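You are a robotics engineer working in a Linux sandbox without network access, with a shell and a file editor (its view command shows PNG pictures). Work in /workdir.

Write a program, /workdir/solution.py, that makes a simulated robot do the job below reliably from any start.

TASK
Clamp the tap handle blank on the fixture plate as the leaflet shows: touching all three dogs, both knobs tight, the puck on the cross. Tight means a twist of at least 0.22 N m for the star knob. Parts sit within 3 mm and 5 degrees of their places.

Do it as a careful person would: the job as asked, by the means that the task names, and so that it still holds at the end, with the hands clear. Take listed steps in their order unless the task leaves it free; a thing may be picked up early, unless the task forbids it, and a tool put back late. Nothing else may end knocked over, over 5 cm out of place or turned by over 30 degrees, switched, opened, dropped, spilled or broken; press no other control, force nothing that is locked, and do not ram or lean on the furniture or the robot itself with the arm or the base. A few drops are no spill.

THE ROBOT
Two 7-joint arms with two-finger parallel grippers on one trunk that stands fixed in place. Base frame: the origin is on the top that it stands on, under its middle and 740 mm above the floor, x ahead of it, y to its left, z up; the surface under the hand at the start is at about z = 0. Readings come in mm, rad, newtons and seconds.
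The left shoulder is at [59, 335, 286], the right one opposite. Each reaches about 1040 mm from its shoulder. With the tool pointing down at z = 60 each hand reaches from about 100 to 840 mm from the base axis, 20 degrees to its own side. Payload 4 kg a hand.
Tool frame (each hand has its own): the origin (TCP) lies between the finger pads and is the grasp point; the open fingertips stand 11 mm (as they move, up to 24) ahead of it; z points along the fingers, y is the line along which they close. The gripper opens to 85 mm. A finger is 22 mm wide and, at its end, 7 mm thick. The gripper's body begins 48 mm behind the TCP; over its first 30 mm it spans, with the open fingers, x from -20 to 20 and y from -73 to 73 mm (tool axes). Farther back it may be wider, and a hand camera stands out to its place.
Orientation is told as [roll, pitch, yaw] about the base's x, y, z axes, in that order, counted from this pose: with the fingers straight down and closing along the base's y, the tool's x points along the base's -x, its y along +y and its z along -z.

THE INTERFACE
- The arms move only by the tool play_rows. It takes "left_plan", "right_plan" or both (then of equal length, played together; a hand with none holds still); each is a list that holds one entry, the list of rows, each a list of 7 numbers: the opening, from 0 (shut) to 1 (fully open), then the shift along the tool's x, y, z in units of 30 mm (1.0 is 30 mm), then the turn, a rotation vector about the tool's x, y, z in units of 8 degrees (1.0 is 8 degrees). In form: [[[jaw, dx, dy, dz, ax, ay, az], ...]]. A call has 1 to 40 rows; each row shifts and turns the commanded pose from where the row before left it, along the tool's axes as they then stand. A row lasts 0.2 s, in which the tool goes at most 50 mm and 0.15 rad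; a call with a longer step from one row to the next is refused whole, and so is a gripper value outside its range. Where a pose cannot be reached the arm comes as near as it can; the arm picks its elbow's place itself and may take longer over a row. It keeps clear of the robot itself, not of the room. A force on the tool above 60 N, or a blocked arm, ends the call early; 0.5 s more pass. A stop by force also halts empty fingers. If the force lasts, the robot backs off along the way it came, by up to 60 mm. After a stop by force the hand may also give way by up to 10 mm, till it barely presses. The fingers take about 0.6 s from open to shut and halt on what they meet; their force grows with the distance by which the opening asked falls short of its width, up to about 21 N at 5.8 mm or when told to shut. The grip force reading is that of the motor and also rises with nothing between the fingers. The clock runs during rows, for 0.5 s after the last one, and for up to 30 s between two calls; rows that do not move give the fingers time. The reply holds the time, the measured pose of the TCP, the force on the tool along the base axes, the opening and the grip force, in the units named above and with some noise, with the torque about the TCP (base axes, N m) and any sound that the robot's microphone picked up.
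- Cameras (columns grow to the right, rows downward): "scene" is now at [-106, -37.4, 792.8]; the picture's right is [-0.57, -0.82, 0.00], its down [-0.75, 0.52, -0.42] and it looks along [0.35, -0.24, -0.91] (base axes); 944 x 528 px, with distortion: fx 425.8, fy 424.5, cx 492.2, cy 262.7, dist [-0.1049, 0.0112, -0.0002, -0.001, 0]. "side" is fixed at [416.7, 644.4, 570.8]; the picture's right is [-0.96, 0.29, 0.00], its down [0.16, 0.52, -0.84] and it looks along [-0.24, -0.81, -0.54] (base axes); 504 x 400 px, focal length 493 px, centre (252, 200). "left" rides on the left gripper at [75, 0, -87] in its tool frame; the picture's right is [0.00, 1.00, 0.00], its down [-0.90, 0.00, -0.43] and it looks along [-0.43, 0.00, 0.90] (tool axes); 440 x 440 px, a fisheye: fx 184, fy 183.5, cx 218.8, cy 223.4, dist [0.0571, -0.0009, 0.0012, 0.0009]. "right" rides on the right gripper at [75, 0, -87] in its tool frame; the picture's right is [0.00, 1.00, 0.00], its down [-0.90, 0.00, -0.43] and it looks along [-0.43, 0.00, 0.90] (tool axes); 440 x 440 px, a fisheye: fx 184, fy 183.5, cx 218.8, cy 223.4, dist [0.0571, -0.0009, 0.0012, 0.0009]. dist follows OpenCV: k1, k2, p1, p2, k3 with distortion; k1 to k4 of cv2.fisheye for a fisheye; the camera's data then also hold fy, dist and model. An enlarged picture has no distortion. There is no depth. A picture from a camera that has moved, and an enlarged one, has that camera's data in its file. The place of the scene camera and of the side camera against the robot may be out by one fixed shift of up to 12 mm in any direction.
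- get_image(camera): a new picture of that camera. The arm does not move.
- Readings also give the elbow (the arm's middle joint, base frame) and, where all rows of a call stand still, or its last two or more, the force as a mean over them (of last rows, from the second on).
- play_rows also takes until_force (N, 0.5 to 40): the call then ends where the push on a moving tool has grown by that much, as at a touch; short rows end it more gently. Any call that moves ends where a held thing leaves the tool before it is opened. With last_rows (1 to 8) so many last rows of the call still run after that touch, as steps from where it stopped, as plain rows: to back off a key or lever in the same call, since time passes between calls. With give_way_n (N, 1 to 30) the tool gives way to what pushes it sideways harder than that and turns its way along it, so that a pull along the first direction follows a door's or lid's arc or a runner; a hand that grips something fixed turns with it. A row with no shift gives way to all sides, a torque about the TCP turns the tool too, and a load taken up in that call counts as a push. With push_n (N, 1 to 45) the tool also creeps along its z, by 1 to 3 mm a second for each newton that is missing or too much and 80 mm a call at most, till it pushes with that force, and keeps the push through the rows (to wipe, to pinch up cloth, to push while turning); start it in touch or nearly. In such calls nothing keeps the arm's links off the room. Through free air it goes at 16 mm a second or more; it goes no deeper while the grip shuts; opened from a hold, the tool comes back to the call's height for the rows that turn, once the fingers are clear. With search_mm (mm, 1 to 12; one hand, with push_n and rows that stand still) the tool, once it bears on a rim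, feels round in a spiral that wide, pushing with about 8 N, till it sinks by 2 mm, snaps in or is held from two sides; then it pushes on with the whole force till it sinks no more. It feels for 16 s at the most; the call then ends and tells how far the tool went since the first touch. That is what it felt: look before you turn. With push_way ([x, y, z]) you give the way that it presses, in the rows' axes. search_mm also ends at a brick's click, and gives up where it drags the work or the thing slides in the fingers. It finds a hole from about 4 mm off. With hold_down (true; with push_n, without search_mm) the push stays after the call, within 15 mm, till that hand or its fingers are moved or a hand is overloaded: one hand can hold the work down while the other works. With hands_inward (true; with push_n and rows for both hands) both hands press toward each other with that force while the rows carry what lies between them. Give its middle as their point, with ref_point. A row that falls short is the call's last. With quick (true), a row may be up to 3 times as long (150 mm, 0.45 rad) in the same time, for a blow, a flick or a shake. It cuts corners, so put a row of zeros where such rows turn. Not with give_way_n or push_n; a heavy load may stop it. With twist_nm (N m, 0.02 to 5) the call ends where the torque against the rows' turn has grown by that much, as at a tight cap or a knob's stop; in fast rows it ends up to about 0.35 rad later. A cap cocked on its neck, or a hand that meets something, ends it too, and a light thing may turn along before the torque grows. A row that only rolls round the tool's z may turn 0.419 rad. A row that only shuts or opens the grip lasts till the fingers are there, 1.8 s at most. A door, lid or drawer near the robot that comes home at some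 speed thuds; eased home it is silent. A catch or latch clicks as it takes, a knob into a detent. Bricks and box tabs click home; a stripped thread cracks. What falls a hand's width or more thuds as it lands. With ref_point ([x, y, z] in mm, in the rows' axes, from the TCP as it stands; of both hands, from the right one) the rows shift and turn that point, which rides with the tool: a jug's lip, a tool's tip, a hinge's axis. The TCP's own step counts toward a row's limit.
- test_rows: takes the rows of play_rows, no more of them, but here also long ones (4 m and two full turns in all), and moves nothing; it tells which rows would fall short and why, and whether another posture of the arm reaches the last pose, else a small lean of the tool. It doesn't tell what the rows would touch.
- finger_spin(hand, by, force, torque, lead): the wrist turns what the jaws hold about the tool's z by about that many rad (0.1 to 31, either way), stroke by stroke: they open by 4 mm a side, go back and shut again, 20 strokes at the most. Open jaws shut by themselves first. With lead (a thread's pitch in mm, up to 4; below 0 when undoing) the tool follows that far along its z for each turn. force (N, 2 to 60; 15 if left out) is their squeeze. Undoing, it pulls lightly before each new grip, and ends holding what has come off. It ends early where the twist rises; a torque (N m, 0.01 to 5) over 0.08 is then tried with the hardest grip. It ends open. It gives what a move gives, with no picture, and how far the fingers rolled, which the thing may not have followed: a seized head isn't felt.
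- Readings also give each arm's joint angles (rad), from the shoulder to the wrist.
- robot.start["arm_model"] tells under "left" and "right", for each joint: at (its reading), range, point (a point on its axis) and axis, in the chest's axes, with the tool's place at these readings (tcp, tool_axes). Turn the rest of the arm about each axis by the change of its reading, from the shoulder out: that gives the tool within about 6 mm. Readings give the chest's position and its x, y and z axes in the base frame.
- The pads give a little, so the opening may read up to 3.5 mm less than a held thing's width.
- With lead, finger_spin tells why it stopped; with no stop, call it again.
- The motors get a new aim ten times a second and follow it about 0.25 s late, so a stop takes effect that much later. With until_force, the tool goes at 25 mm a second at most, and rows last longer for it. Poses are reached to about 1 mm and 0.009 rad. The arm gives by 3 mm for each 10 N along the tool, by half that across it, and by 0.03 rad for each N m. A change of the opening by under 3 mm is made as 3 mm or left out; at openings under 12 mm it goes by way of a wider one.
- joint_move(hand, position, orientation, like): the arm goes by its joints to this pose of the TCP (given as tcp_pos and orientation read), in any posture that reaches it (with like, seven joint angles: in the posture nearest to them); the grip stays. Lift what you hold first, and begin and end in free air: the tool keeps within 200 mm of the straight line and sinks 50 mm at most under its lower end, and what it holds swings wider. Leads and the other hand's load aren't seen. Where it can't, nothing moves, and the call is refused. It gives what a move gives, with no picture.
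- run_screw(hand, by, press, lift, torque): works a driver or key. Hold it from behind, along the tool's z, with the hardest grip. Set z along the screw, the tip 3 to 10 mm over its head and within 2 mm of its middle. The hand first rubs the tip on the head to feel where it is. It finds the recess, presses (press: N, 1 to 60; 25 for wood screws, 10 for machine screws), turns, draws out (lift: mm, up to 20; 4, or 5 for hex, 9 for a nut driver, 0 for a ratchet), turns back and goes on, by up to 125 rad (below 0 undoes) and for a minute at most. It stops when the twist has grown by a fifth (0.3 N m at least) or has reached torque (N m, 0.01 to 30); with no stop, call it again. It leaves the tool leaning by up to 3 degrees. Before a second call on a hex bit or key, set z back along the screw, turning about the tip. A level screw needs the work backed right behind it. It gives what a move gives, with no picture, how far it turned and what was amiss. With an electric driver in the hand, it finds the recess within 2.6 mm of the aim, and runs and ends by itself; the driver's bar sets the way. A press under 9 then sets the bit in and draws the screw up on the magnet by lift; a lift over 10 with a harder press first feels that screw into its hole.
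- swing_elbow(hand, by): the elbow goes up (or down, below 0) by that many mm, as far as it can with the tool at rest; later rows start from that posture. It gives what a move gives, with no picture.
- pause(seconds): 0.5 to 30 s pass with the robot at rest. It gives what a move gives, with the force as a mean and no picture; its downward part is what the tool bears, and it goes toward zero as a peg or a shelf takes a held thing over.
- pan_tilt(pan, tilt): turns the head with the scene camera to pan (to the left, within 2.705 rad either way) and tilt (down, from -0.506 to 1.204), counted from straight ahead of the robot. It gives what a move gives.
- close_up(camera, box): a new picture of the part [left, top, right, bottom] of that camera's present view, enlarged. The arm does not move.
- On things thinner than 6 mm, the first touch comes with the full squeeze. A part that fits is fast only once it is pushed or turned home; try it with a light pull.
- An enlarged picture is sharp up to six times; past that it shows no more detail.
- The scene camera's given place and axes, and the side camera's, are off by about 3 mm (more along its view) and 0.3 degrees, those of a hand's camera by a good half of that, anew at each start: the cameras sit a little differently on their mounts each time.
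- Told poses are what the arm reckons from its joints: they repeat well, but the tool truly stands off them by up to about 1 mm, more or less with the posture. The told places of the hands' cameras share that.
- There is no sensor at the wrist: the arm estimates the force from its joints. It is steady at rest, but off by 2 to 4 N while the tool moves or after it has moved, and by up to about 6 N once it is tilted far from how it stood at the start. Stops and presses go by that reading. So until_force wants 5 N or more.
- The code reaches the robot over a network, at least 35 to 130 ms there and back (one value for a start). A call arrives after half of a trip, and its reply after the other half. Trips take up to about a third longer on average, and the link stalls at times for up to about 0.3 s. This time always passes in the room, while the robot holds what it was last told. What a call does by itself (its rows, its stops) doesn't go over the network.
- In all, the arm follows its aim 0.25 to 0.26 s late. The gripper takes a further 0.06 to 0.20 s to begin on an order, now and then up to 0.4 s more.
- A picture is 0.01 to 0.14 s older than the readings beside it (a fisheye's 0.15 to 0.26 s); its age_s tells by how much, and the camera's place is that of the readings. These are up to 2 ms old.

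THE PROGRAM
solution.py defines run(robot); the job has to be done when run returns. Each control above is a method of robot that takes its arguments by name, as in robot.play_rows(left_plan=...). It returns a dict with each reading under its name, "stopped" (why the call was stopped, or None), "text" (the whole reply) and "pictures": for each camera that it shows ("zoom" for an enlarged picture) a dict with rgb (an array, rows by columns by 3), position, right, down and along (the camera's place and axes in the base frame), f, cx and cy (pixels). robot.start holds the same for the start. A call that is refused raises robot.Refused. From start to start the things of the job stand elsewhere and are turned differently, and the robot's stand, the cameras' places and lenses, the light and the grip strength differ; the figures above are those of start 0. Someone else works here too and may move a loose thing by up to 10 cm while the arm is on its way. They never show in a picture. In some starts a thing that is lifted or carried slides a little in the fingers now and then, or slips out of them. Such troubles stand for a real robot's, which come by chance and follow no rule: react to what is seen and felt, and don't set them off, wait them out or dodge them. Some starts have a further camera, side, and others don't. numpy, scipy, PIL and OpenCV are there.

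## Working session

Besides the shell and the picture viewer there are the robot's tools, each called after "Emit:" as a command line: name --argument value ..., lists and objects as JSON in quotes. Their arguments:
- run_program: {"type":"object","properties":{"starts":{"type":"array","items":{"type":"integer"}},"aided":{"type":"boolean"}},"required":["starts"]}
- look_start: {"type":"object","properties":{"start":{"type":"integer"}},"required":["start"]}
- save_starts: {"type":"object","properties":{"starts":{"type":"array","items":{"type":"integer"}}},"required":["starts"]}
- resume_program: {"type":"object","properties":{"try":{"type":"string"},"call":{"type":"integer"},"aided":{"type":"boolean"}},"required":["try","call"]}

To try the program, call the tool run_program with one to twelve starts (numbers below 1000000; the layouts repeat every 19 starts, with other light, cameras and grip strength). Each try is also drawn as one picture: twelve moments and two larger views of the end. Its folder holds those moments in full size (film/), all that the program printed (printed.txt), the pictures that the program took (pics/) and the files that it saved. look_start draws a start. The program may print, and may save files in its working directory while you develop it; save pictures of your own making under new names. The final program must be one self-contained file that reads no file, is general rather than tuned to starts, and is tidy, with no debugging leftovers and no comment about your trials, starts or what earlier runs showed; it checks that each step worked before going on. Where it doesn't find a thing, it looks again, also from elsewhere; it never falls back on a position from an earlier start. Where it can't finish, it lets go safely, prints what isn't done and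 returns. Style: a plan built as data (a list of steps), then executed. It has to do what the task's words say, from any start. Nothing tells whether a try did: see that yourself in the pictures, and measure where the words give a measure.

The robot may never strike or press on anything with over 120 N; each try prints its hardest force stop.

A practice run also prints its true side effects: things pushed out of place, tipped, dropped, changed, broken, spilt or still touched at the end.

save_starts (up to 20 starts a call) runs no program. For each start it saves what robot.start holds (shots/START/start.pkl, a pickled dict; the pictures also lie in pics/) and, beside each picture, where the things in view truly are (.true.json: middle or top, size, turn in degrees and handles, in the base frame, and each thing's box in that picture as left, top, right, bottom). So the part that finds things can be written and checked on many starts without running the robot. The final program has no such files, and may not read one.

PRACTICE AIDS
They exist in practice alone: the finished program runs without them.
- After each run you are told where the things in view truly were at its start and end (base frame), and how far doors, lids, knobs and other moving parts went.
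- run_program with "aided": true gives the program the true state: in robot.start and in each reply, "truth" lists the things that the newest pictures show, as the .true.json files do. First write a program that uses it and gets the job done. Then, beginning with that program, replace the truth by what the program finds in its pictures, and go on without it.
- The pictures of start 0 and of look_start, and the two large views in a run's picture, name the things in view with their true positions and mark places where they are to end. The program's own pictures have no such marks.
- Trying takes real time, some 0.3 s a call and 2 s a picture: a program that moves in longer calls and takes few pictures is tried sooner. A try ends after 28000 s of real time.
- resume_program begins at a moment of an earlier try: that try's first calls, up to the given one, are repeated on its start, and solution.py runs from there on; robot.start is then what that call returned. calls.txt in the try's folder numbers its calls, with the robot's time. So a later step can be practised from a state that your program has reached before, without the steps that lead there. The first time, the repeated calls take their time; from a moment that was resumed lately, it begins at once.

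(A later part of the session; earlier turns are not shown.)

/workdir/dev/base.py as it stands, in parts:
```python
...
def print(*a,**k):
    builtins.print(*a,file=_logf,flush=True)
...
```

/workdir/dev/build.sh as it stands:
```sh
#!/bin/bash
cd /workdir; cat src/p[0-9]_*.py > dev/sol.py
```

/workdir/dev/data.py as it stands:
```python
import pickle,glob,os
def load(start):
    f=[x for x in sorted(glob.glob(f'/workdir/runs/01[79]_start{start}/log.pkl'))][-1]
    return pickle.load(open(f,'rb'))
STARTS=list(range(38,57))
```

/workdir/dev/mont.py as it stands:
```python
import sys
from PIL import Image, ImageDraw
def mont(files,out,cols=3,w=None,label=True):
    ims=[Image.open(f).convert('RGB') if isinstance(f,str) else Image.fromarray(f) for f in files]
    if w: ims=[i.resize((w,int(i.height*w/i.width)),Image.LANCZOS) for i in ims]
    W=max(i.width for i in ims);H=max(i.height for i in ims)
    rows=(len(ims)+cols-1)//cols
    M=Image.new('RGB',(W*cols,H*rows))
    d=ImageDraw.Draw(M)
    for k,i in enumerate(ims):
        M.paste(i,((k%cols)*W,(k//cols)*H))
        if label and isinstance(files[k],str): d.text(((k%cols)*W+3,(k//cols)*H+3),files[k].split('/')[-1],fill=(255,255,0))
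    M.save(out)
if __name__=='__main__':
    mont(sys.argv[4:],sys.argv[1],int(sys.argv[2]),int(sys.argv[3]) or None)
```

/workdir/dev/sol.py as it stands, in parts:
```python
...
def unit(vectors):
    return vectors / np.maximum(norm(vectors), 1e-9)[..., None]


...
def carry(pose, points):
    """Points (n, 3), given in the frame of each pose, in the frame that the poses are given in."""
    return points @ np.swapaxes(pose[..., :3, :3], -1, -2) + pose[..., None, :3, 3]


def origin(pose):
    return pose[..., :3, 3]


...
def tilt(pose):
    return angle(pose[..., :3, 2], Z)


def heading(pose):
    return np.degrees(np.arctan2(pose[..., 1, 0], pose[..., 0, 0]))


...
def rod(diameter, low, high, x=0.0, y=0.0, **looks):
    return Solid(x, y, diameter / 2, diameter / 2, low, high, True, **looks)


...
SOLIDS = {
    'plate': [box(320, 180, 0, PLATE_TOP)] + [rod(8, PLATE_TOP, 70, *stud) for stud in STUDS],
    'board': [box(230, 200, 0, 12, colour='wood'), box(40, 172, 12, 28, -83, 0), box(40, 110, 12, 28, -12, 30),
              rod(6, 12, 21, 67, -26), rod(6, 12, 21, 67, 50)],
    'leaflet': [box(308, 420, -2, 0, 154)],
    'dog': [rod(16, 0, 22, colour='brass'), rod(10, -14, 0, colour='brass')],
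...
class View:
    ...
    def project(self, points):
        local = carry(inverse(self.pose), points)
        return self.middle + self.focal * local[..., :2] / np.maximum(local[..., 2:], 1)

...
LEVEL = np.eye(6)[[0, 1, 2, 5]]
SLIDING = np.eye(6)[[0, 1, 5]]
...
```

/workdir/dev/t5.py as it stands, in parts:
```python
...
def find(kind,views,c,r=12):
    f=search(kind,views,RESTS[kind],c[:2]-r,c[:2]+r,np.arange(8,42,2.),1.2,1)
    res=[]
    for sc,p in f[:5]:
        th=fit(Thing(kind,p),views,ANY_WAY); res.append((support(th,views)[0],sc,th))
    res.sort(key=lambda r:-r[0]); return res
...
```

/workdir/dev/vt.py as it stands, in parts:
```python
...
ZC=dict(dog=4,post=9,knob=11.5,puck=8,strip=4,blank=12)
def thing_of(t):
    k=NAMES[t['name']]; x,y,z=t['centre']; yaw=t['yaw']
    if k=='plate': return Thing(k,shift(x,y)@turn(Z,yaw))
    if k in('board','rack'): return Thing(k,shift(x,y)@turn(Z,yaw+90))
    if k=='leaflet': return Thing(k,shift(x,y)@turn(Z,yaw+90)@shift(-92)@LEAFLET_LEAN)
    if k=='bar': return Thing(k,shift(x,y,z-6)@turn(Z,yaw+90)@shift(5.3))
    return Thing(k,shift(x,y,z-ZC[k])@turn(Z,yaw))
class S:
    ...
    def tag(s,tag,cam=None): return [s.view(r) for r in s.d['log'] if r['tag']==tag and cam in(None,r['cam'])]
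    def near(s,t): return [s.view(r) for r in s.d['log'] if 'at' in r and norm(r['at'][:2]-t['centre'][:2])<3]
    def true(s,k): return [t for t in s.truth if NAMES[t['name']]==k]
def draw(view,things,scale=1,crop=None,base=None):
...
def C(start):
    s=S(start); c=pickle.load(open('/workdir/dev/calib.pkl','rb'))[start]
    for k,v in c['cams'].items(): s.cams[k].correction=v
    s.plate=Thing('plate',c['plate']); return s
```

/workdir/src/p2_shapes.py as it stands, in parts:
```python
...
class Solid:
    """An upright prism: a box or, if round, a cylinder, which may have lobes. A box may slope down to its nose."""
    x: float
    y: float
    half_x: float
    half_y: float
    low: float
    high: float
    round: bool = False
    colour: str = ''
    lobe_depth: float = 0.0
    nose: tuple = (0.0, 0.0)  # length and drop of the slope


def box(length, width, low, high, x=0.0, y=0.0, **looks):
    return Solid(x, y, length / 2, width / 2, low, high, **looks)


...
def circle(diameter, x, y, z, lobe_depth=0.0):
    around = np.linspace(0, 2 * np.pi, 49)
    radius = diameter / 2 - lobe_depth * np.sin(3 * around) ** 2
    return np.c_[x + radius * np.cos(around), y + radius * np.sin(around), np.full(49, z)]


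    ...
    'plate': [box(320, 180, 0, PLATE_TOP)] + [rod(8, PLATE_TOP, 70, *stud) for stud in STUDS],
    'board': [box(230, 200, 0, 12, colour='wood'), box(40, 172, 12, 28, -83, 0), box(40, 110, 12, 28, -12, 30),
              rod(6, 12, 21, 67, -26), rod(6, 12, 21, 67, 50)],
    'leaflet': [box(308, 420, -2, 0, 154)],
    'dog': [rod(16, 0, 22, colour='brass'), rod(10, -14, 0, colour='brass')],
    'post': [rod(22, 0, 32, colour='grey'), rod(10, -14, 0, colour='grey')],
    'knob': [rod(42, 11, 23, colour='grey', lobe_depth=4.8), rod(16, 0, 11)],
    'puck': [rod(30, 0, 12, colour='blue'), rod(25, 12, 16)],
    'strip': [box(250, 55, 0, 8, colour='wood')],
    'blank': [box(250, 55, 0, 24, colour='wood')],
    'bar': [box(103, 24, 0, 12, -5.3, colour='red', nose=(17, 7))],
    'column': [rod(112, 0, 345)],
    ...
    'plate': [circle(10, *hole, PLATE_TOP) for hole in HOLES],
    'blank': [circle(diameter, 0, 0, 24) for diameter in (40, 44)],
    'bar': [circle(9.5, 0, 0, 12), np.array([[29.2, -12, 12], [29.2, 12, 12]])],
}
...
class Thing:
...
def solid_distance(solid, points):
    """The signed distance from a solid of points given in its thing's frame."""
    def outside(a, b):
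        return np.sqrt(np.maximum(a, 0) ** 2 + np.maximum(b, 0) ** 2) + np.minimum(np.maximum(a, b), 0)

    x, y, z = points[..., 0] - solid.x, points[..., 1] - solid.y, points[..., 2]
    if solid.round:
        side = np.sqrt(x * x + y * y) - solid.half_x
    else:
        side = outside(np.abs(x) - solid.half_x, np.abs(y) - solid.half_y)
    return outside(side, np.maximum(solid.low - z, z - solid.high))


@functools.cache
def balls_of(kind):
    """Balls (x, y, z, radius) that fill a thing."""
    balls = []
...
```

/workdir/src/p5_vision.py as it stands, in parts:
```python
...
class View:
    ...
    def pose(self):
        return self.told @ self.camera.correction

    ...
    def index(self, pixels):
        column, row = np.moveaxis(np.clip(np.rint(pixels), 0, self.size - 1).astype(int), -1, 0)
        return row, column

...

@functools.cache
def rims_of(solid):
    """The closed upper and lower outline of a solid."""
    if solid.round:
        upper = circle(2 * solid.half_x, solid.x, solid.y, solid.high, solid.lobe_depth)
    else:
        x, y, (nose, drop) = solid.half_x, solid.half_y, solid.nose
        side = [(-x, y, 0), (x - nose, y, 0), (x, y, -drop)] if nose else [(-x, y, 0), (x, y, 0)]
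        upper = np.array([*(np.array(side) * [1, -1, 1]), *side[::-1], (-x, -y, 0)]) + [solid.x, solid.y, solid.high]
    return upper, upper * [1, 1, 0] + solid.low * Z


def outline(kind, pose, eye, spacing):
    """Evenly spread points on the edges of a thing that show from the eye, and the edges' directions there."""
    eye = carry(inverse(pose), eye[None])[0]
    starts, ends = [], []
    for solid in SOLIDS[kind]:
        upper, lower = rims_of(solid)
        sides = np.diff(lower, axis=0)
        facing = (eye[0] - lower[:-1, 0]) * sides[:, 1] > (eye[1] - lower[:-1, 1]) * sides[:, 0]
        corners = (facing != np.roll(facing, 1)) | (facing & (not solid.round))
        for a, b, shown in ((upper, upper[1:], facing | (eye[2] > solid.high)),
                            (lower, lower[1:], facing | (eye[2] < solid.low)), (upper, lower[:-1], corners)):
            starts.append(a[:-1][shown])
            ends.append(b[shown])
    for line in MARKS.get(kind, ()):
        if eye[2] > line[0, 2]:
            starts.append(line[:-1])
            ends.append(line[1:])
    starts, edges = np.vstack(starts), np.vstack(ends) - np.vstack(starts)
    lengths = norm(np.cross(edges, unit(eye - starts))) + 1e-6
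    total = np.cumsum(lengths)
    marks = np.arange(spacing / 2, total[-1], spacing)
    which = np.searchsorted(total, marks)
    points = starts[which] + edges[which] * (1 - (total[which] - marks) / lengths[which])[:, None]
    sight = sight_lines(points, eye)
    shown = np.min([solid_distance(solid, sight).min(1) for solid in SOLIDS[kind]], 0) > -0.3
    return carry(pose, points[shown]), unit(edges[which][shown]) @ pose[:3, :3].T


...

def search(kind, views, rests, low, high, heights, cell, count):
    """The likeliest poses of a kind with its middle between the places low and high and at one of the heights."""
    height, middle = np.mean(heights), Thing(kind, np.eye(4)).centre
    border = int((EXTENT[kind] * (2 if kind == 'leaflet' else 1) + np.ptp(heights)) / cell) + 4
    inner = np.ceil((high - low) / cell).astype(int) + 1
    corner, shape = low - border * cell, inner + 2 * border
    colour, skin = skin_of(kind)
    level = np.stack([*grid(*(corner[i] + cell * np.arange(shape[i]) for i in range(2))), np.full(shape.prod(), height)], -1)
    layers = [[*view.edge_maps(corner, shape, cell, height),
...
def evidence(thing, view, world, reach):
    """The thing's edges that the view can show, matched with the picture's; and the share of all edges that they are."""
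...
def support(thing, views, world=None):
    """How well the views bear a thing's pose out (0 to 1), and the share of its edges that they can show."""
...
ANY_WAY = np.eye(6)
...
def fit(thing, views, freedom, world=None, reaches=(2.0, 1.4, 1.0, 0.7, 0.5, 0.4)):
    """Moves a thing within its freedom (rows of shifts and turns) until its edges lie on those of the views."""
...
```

```bash
cd /workdir && python - <<'E'
import re
s=open('src/p5_vision.py').read()
old=s[s.index("@functools.cache\ndef skin_of"):s.index("def search(")]
new='''@functools.cache
def skin_of(kind):
    """A kind's colour, and points just inside the solids that have it."""
    solids = [solid for solid in SOLIDS[kind] if solid.colour]
    points = []
    for solid in solids:
        rim = np.vstack([rim[:-1:max(1, len(rim) // 6)] for rim in rims_of(solid)])
        inward = [solid.x, solid.y, (solid.low + solid.high) / 2] - rim
        points.append(rim + 0.05 * inward + 1.5 * unit(inward))
    return (solids[0].colour, np.vstack(points)) if solids else (None, None)


'''
open('src/p5_vision.py','w').write(s.replace(old,new))
E
dev/build.sh; cd dev; cat > t6.py <<'E'
from vt import *
from t5 import *
import sys
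kind=sys.argv[1]
def setp(p):
    if kind=='knob': SOLIDS['knob']=[rod(p[0],p[1],23,colour='grey',lobe_depth=p[2]),rod(p[3],0,p[1])]
    if kind=='puck': SOLIDS['puck']=[rod(p[0],0,p[1],colour='blue'),rod(p[2],p[1],p[3])]
    if kind=='dog': SOLIDS['dog']=[rod(p[0],0,p[1],colour='brass'),rod(p[2],-p[3],0,colour='brass')]
    if kind=='post': SOLIDS['post']=[rod(p[0],0,p[1],colour='grey'),rod(p[2],-p[3],0,colour='grey')]
    skin_of.cache_clear()
p=np.array(dict(knob=[42,9,4.8,16],puck=[30,12,25,16],dog=[16,22,10,14],post=[22,32,10,14])[kind],float)
setp(p)
items=[]
for st in STARTS:
    s=C(st)
    for t in s.true(kind):
        if t['tilt']<5 and (st%3 or kind in('dog','post')) : continue
        if st==52 and kind=='puck': continue
        vs=s.near(t); r=[x for x in find(kind,vs,np.array(t['centre'])) if abs(tilt(x[2].pose)-t['tilt'])<20]
        if r: items.append((r[0][2],vs,t))
print(len(items))
def score(p,keep=False):
    setp(p); o=[]
    for th,vs,t in items:
        t2=fit(Thing(kind,th.pose.copy()),vs,ANY_WAY,None,(1.4,1,.7,.5,.4))
        if keep: th.pose=t2.pose
        o.append(np.concatenate([evidence(t2,v,None,0.35)[3] for v in vs]).mean())
    return np.mean(o)
best=score(p,True)
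for step in(1,0.5,0.25):
    for i in range(len(p)):
        for d in(step,-step):
            while True:
                q=p.copy(); q[i]+=d; sc=score(q)
                if sc>best+1e-3: p=q; best=score(p,True)
                else: break
    print(step,p,best)
setp(p)
for th,vs,t in items: print(t['tilt'],round(tilt(th.pose),1),carry(th.pose,np.array([[0,0,ZC[kind]]]))[0]-t['centre'],round(support(th,vs)[0],2))
mont([draw(v,[th],2,440) for th,vs,t in sorted(items,key=lambda i:-i[2]['tilt'])[:4] for v in vs],f'/tmp/{kind}.png',4)
E
(python t6.py knob > /tmp/knob.txt; python t6.py dog | head -4 >/tmp/dog.txt) & (python t6.py puck >/tmp/puck.txt; python t6.py post | head -4 > /tmp/post.txt); wait; tail -n 30 /tmp/knob.txt /tmp/puck.txt /tmp/dog.txt /tmp/post.txt; python mont.py /tmp/a.png 1 0 /tmp/knob.png /tmp/puck.png
```

```text
==> /tmp/knob.txt <==
14
1 [40.  10.   4.8 17. ] 0.5545764385669818
0.5 [40.5 10.   4.8 17. ] 0.5685975596643681
0.25 [40.5  10.    5.05 17.  ] 0.5770195013049886
0 4.1 [-1.37  1.15 -0.23] 0.62
0 4.2 [-2.12  1.44 -1.72] 0.6
48 46.5 [ 0.49 -1.05 -0.43] 0.51
3 2.6 [-0.82 -0.59 -1.71] 0.56
0 0.7 [-0.45 -0.28  0.73] 0.66
0 0.8 [0.24 1.18 0.77] 0.65
0 1.9 [0.09 1.12 1.3 ] 0.56
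0 2.2 [0.08 1.32 0.39] 0.61
0 2.7 [-0.39  1.52 -0.74] 0.62
55 34.8 [ 3.48  1.05 -7.06] 0.3
0 2.0 [0.17 0.49 0.8 ] 0.62
0 1.0 [0.37 0.09 1.09] 0.63
0 2.4 [-0.19  0.49  0.31] 0.62
3 6.3 [-0.57 -0.48  0.68] 0.61

==> /tmp/puck.txt <==
11
1 [30. 12. 25. 16.] 0.6399393255952901
0.5 [30.  12.  24.5 16. ] 0.6445029724271568
0.25 [29.75 12.   24.75 16.  ] 0.660452055916278
30 31.1 [-0.63  1.23  1.2 ] 0.63
33 33.9 [ 1.01 -0.32 -0.03] 0.69
0 0.2 [-0.31 -0.63  0.56] 0.62
0 0.6 [ 0.18 -0.01  0.11] 0.6
38 37.8 [-0.33  0.18  0.08] 0.68
44 44.3 [0.3  0.41 0.48] 0.7
0 0.4 [ 0.33  0.45 -0.13] 0.68
35 36.2 [-0.29 -0.13 -0.52] 0.72
0 0.1 [-0.5  -0.74 -0.57] 0.68
38 38.8 [0.29 0.14 0.66] 0.66
121 121.0 [-0.05  0.54 -0.04] 0.73

==> /tmp/dog.txt <==
8
1 [16. 22.  9. 13.] 0.5820557935582314
0.5 [15.5 22.   9.5 13. ] 0.6028852985292299
0.25 [15.5  21.75  9.5  13.  ] 0.6067171327535387

==> /tmp/post.txt <==
18
1 [22. 32.  9. 14.] 0.6001072234674292
0.5 [22.  32.   9.5 13.5] 0.6148483277900949
0.25 [21.75 32.    9.5  13.5 ] 0.6199761006312119
```

View /tmp/a.png

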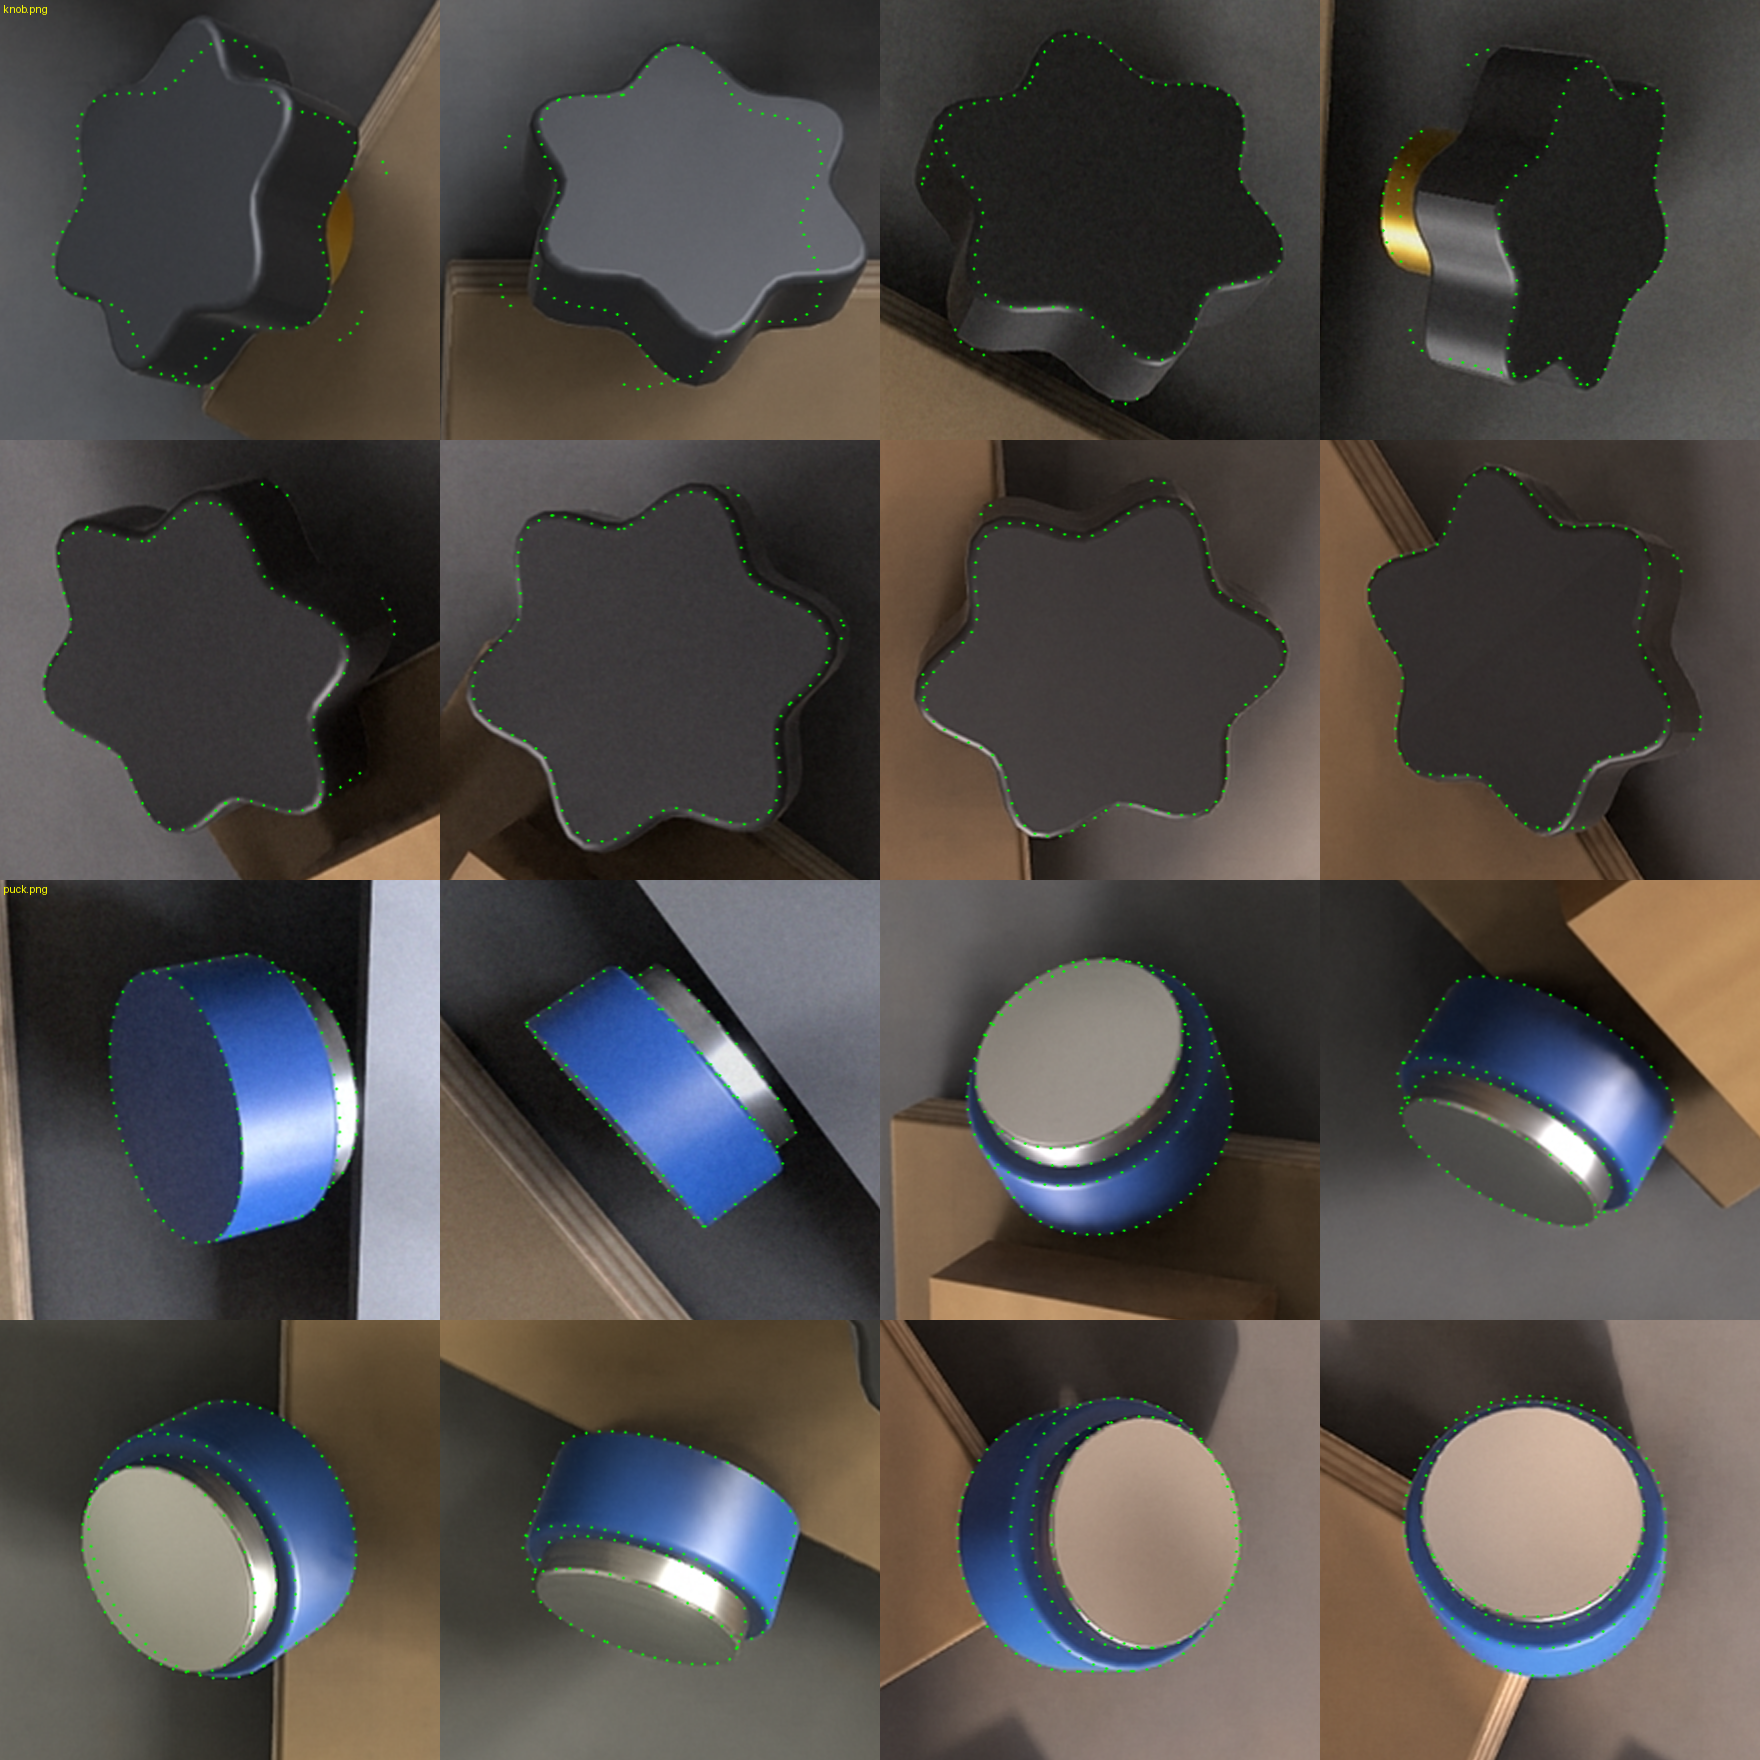

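```bash
cd /workdir && python - <<'E'
s=open('src/p2_shapes.py').read()
s=s.replace("""        side = np.sqrt(x * x + y * y) - solid.half_x
""","""        side = np.sqrt(x * x + y * y) - solid.half_x
        if solid.lobe_depth:
            side += solid.lobe_depth * np.sin(3 * np.arctan2(y, x)) ** 2
""")
s=s.replace("""    lobe_depth: float = 0.0
""","""    lobe_depth: float = 0.0
    bevel: float = 0.0
""")
s=s.replace("rod(16, 0, 22, colour='brass'), rod(10, -14, 0, colour='brass')","rod(16, 0, 22, colour='brass', bevel=0.3), rod(9.5, -13.5, 0, colour='brass')")
s=s.replace("rod(22, 0, 32, colour='grey'), rod(10, -14, 0, colour='grey')","rod(22, 0, 32, colour='grey', bevel=0.2), rod(9.5, -13.5, 0, colour='grey')")
s=s.replace("rod(30, 0, 12, colour='blue'), rod(25, 12, 16)","rod(30, 0, 12, colour='blue', bevel=0.2), rod(24.7, 12, 16)")
open('src/p2_shapes.py','w').write(s)
s=open('src/p5_vision.py').read()
old=s[s.index("    if solid.round:\n        upper = circle"):s.index("def outline")]
new='''    if solid.round:
        return (circle(2 * (solid.half_x - solid.bevel), solid.x, solid.y, solid.high - solid.bevel / 2, solid.lobe_depth),
                circle(2 * solid.half_x, solid.x, solid.y, solid.low, solid.lobe_depth))
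    x, y, (nose, drop) = solid.half_x, solid.half_y, solid.nose
    side = [(-x, y, 0), (x - nose, y, 0), (x, y, -drop)] if nose else [(-x, y, 0), (x, y, 0)]
    upper = np.array([*(np.array(side) * [1, -1, 1]), *side[::-1], (-x, -y, 0)]) + [solid.x, solid.y, solid.high]
    return upper, upper * [1, 1, 0] + solid.low * Z


'''
open('src/p5_vision.py','w').write(s.replace(old,new))
E
dev/build.sh; cd dev; sed -i "s/lobe_depth=p\[2\]),/lobe_depth=p[2],bevel=p[4]),/; s/knob=\[42,9,4.8,16\]/knob=[42,10.5,5,17,0.5]/" t6.py; python t6.py knob
```

```text
14
1 [41.  10.5  5.  18.   0.5] 0.5534085023447307
0.5 [41.5 11.5  5.  18.   0.5] 0.5904398073374956
0.25 [41.75 11.75  5.   18.    0.5 ] 0.6026810893770234
0 2.5 [-0.9   0.64  0.85] 0.62
0 0.3 [-1.3   0.59 -0.36] 0.61
48 47.5 [ 0.61 -0.84  0.25] 0.58
3 1.4 [-0.1  -0.53 -0.79] 0.57
0 1.7 [-0.25 -0.15  0.85] 0.67
0 1.2 [0.19 1.12 0.72] 0.6
0 2.6 [-0.    1.1   1.23] 0.57
0 1.4 [-0.13  0.82  0.19] 0.6
0 1.5 [-0.25  1.04 -0.39] 0.63
55 55.3 [ 0.68 -0.65 -0.47] 0.68
0 1.6 [0.32 0.21 0.96] 0.59
0 1.4 [0.36 0.07 1.08] 0.6
0 1.9 [-0.26  0.28  0.23] 0.63
3 5.3 [-0.41 -0.43  0.85] 0.63
```

View /tmp/knob.png

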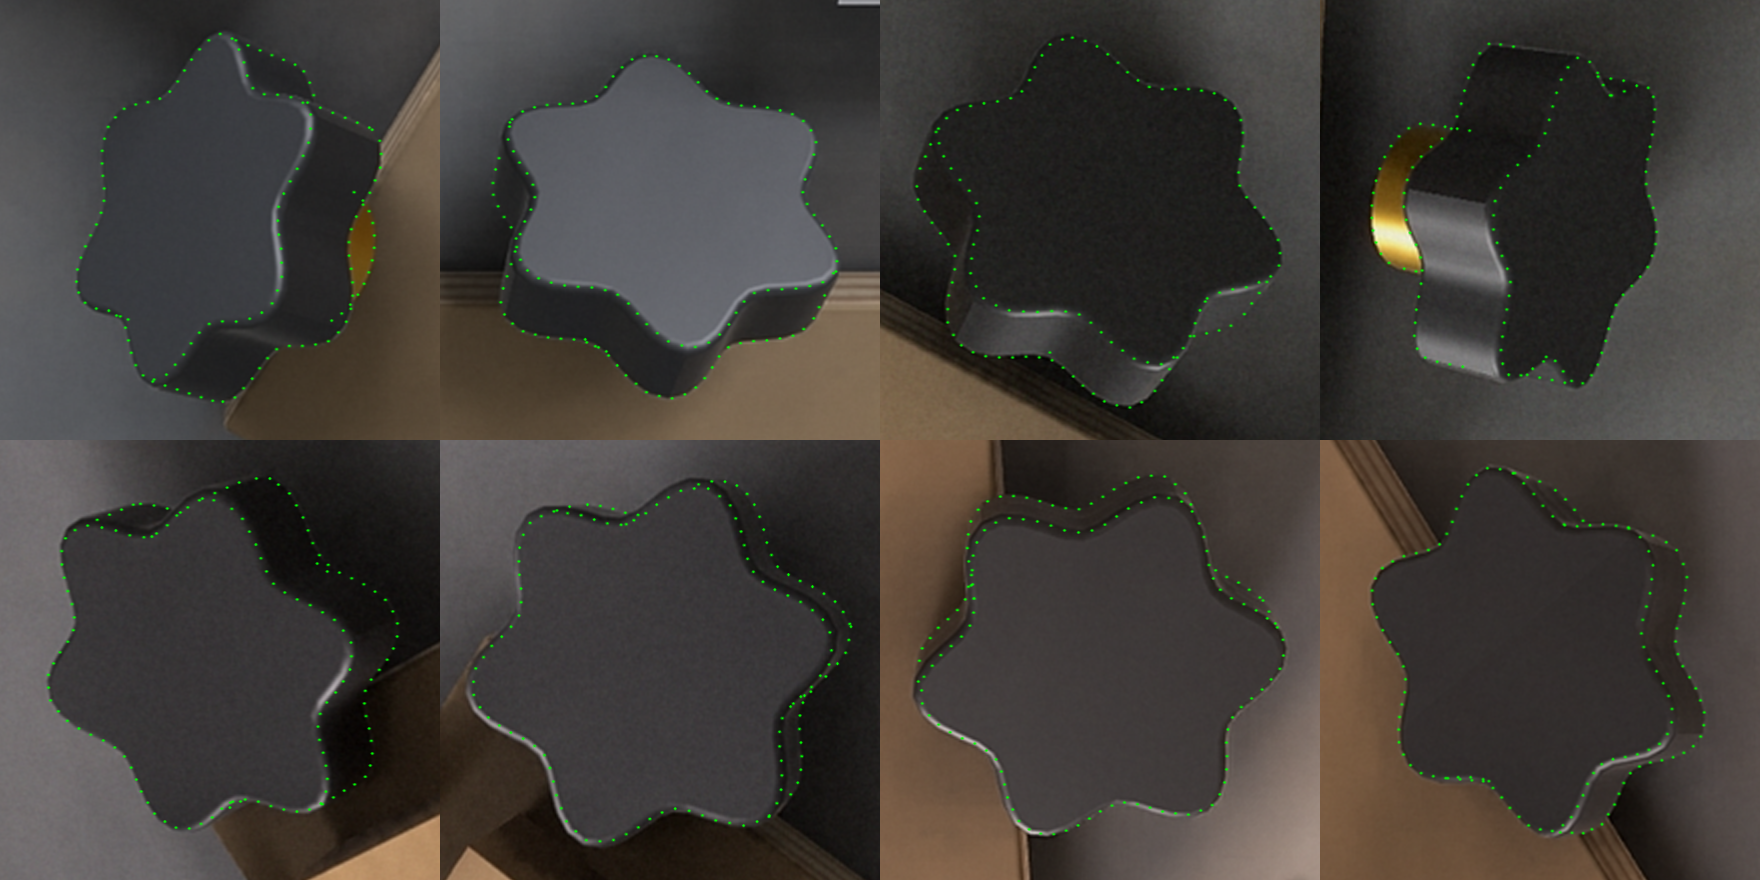

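```bash
cd /workdir && sed -i "s/rod(42, 11, 23, colour='grey', lobe_depth=4.8), rod(16, 0, 11)/rod(41.8, 11.5, 23, colour='grey', lobe_depth=5, bevel=0.5), rod(18, 0, 11.5)/" src/p2_shapes.py && dev/build.sh && cd dev && cat > t7.py <<'E'
from vt import *
def rect(v,pose,z,hx,hy,sc):
    ys,xs=np.mgrid[0:int(2*hy*sc),0:int(2*hx*sc)]
    P=np.stack([xs/sc-hx,hy-ys/sc,np.full(xs.shape,z)],-1).reshape(-1,3)
    u=v.project(carry(pose,P)).reshape(*xs.shape,2).astype(np.float32)
    im=cv2.remap(v.rgb,u[...,0],u[...,1],cv2.INTER_CUBIC)
    for x in range(-int(hx//10)*10,int(hx),10):
        for y in range(-int(hy//10)*10,int(hy),10): cv2.circle(im,(int((x+hx)*sc),int((hy-y)*sc)),2 if x%50==0 and y%50==0 else 1,(0,255,0),-1)
    return im
s=C(41); B=thing_of(s.true('board')[0]); v=s.tag('high','left')[0]
fit(B,[v],SLIDING); print(origin(B.pose),heading(B.pose),support(B,[v]))
ims=[rect(v,B.pose,28,130,110,3.3),rect(v,B.pose,21,130,110,3.3)]
t=s.true('bar')[1]; vs=s.near(t); b=fit(thing_of(t),vs,LEVEL); print(origin(b.pose),support(b,vs))
t=s.true('blank')[0]; vs2=s.near(t); k=fit(thing_of(t),vs2,LEVEL); print(origin(k.pose),support(k,vs2))
ims+=[np.vstack([rect(x,b.pose,12,65,25,6.6) for x in vs]),rect(vs2[0],k.pose,24,65,50,6.6)]
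mont(ims,'/tmp/a.png',2)
E
python t7.py
```

```text
[289.78 148.86   0.  ] -0.09460384573814874 (np.float64(0.37175359807746333), np.float64(1.0))
[ 375.92 -393.76   20.24] (np.float64(0.6507834010232902), np.float64(1.0))
[ 307.33 -469.44   19.73] (np.float64(0.5828729414770064), np.float64(0.9883268482490273))
```

View /tmp/a.png

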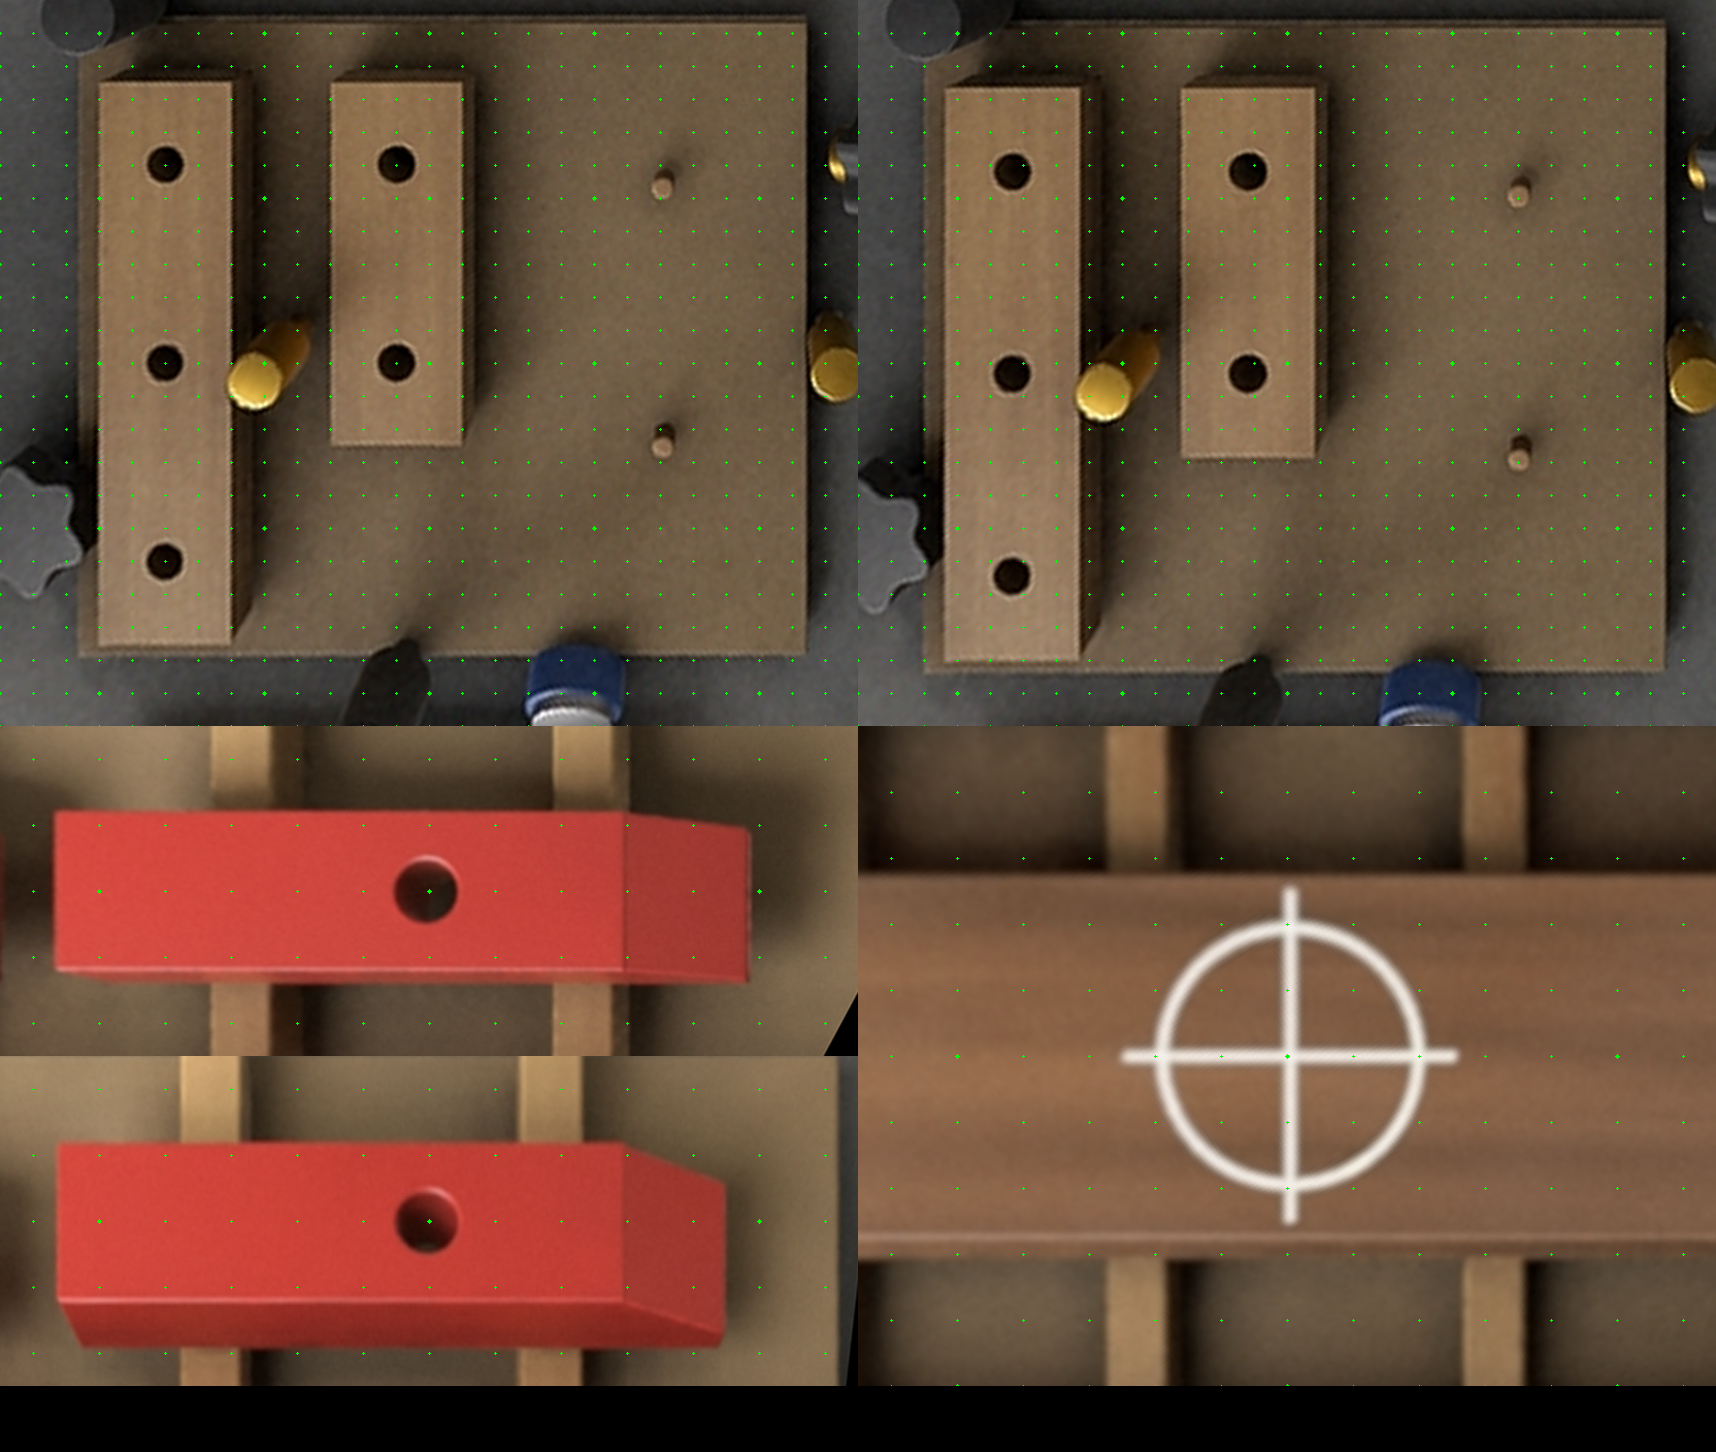

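```bash
cd /workdir && python - <<'E'
s=open('src/p2_shapes.py').read()
s=s.replace("""box(40, 172, 12, 28, -83, 0), box(40, 110, 12, 28, -12, 30),
              rod(6, 12, 21, 67, -26), rod(6, 12, 21, 67, 50)]""","""box(40, 170, 12, 28, -80, 0), box(40, 110, 12, 28, -10, 30),
              rod(7, 12, 22, 70, -28), rod(7, 12, 22, 70, 52)]""")
s=s.replace("box(103, 24, 0, 12, -5.3, colour='red', nose=(17, 7))","box(103, 24, 0, 12, -4.5, colour='red', nose=(17, 9))")
s=s.replace("""    'blank': [circle(diameter, 0, 0, 24) for diameter in (40, 44)],
    'bar': [circle(9.5, 0, 0, 12), np.array([[29.2, -12, 12], [29.2, 12, 12]])],""","""    'board': [circle(10.5, *hole, 28) for hole in ((-80, -60), (-80, 0), (-80, 60), (-10, 0), (-10, 60))],
    'blank': [circle(diameter, 0, 0, 24) for diameter in (37.7, 41.9)],
    'bar': [circle(9.6, 0, 0, 12), np.array([[30, -12, 12], [30, 12, 12]])],""")
open('src/p2_shapes.py','w').write(s)
E
dev/build.sh; cd dev; sed -i 's/shift(5.3)/shift(4.5)/' vt.py; cat > t8.py <<'E'
from vt import *
ims=[]
for st in STARTS:
    s=C(st); L=[]
    for k in('bar','blank','strip'):
        for t in s.true(k):
            vs=s.near(t); T=thing_of(t); th=fit(thing_of(t),vs,ANY_WAY,None,(4,3,2,1.4,1,.7,.5,.4))
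            L.append(f"{k} {th.centre-T.centre} t{tilt(th.pose):.1f} s{support(th,vs)[0]:.2f}".replace('  ',' '))
            if st==41 and len(ims)<4 or st==42 and k!='bar': ims+=[draw(v,[th],1) for v in vs]
    B=thing_of(s.true('board')[0]); v=s.tag('high','left'); T=B.centre; fit(B,v,LEVEL)
    print(st,*L,'board',B.centre-T,round(support(B,v)[0],2))
mont(ims,'/tmp/a.png',4)
E
python t8.py
```

```text
38 bar [ 0.97 -0.26 0.39] t1.3 s0.70 bar [ 0.4  0.01 -0.31] t1.3 s0.72 blank [ 0.11 0.41 -0.66] t0.4 s0.65 strip [-0.05 0.35 -2.06] t7.5 s0.69 board [ 0.21 -0.23 -0.52] 0.59Traceback (most recent call last):
  File "/workdir/dev/t8.py", line 10, in <module>
    B=thing_of(s.true('board')[0]); v=s.tag('high','left'); T=B.centre; fit(B,v,LEVEL)
               ~~~~~~~~~~~~~~~^^^
IndexError: list index out of range
```

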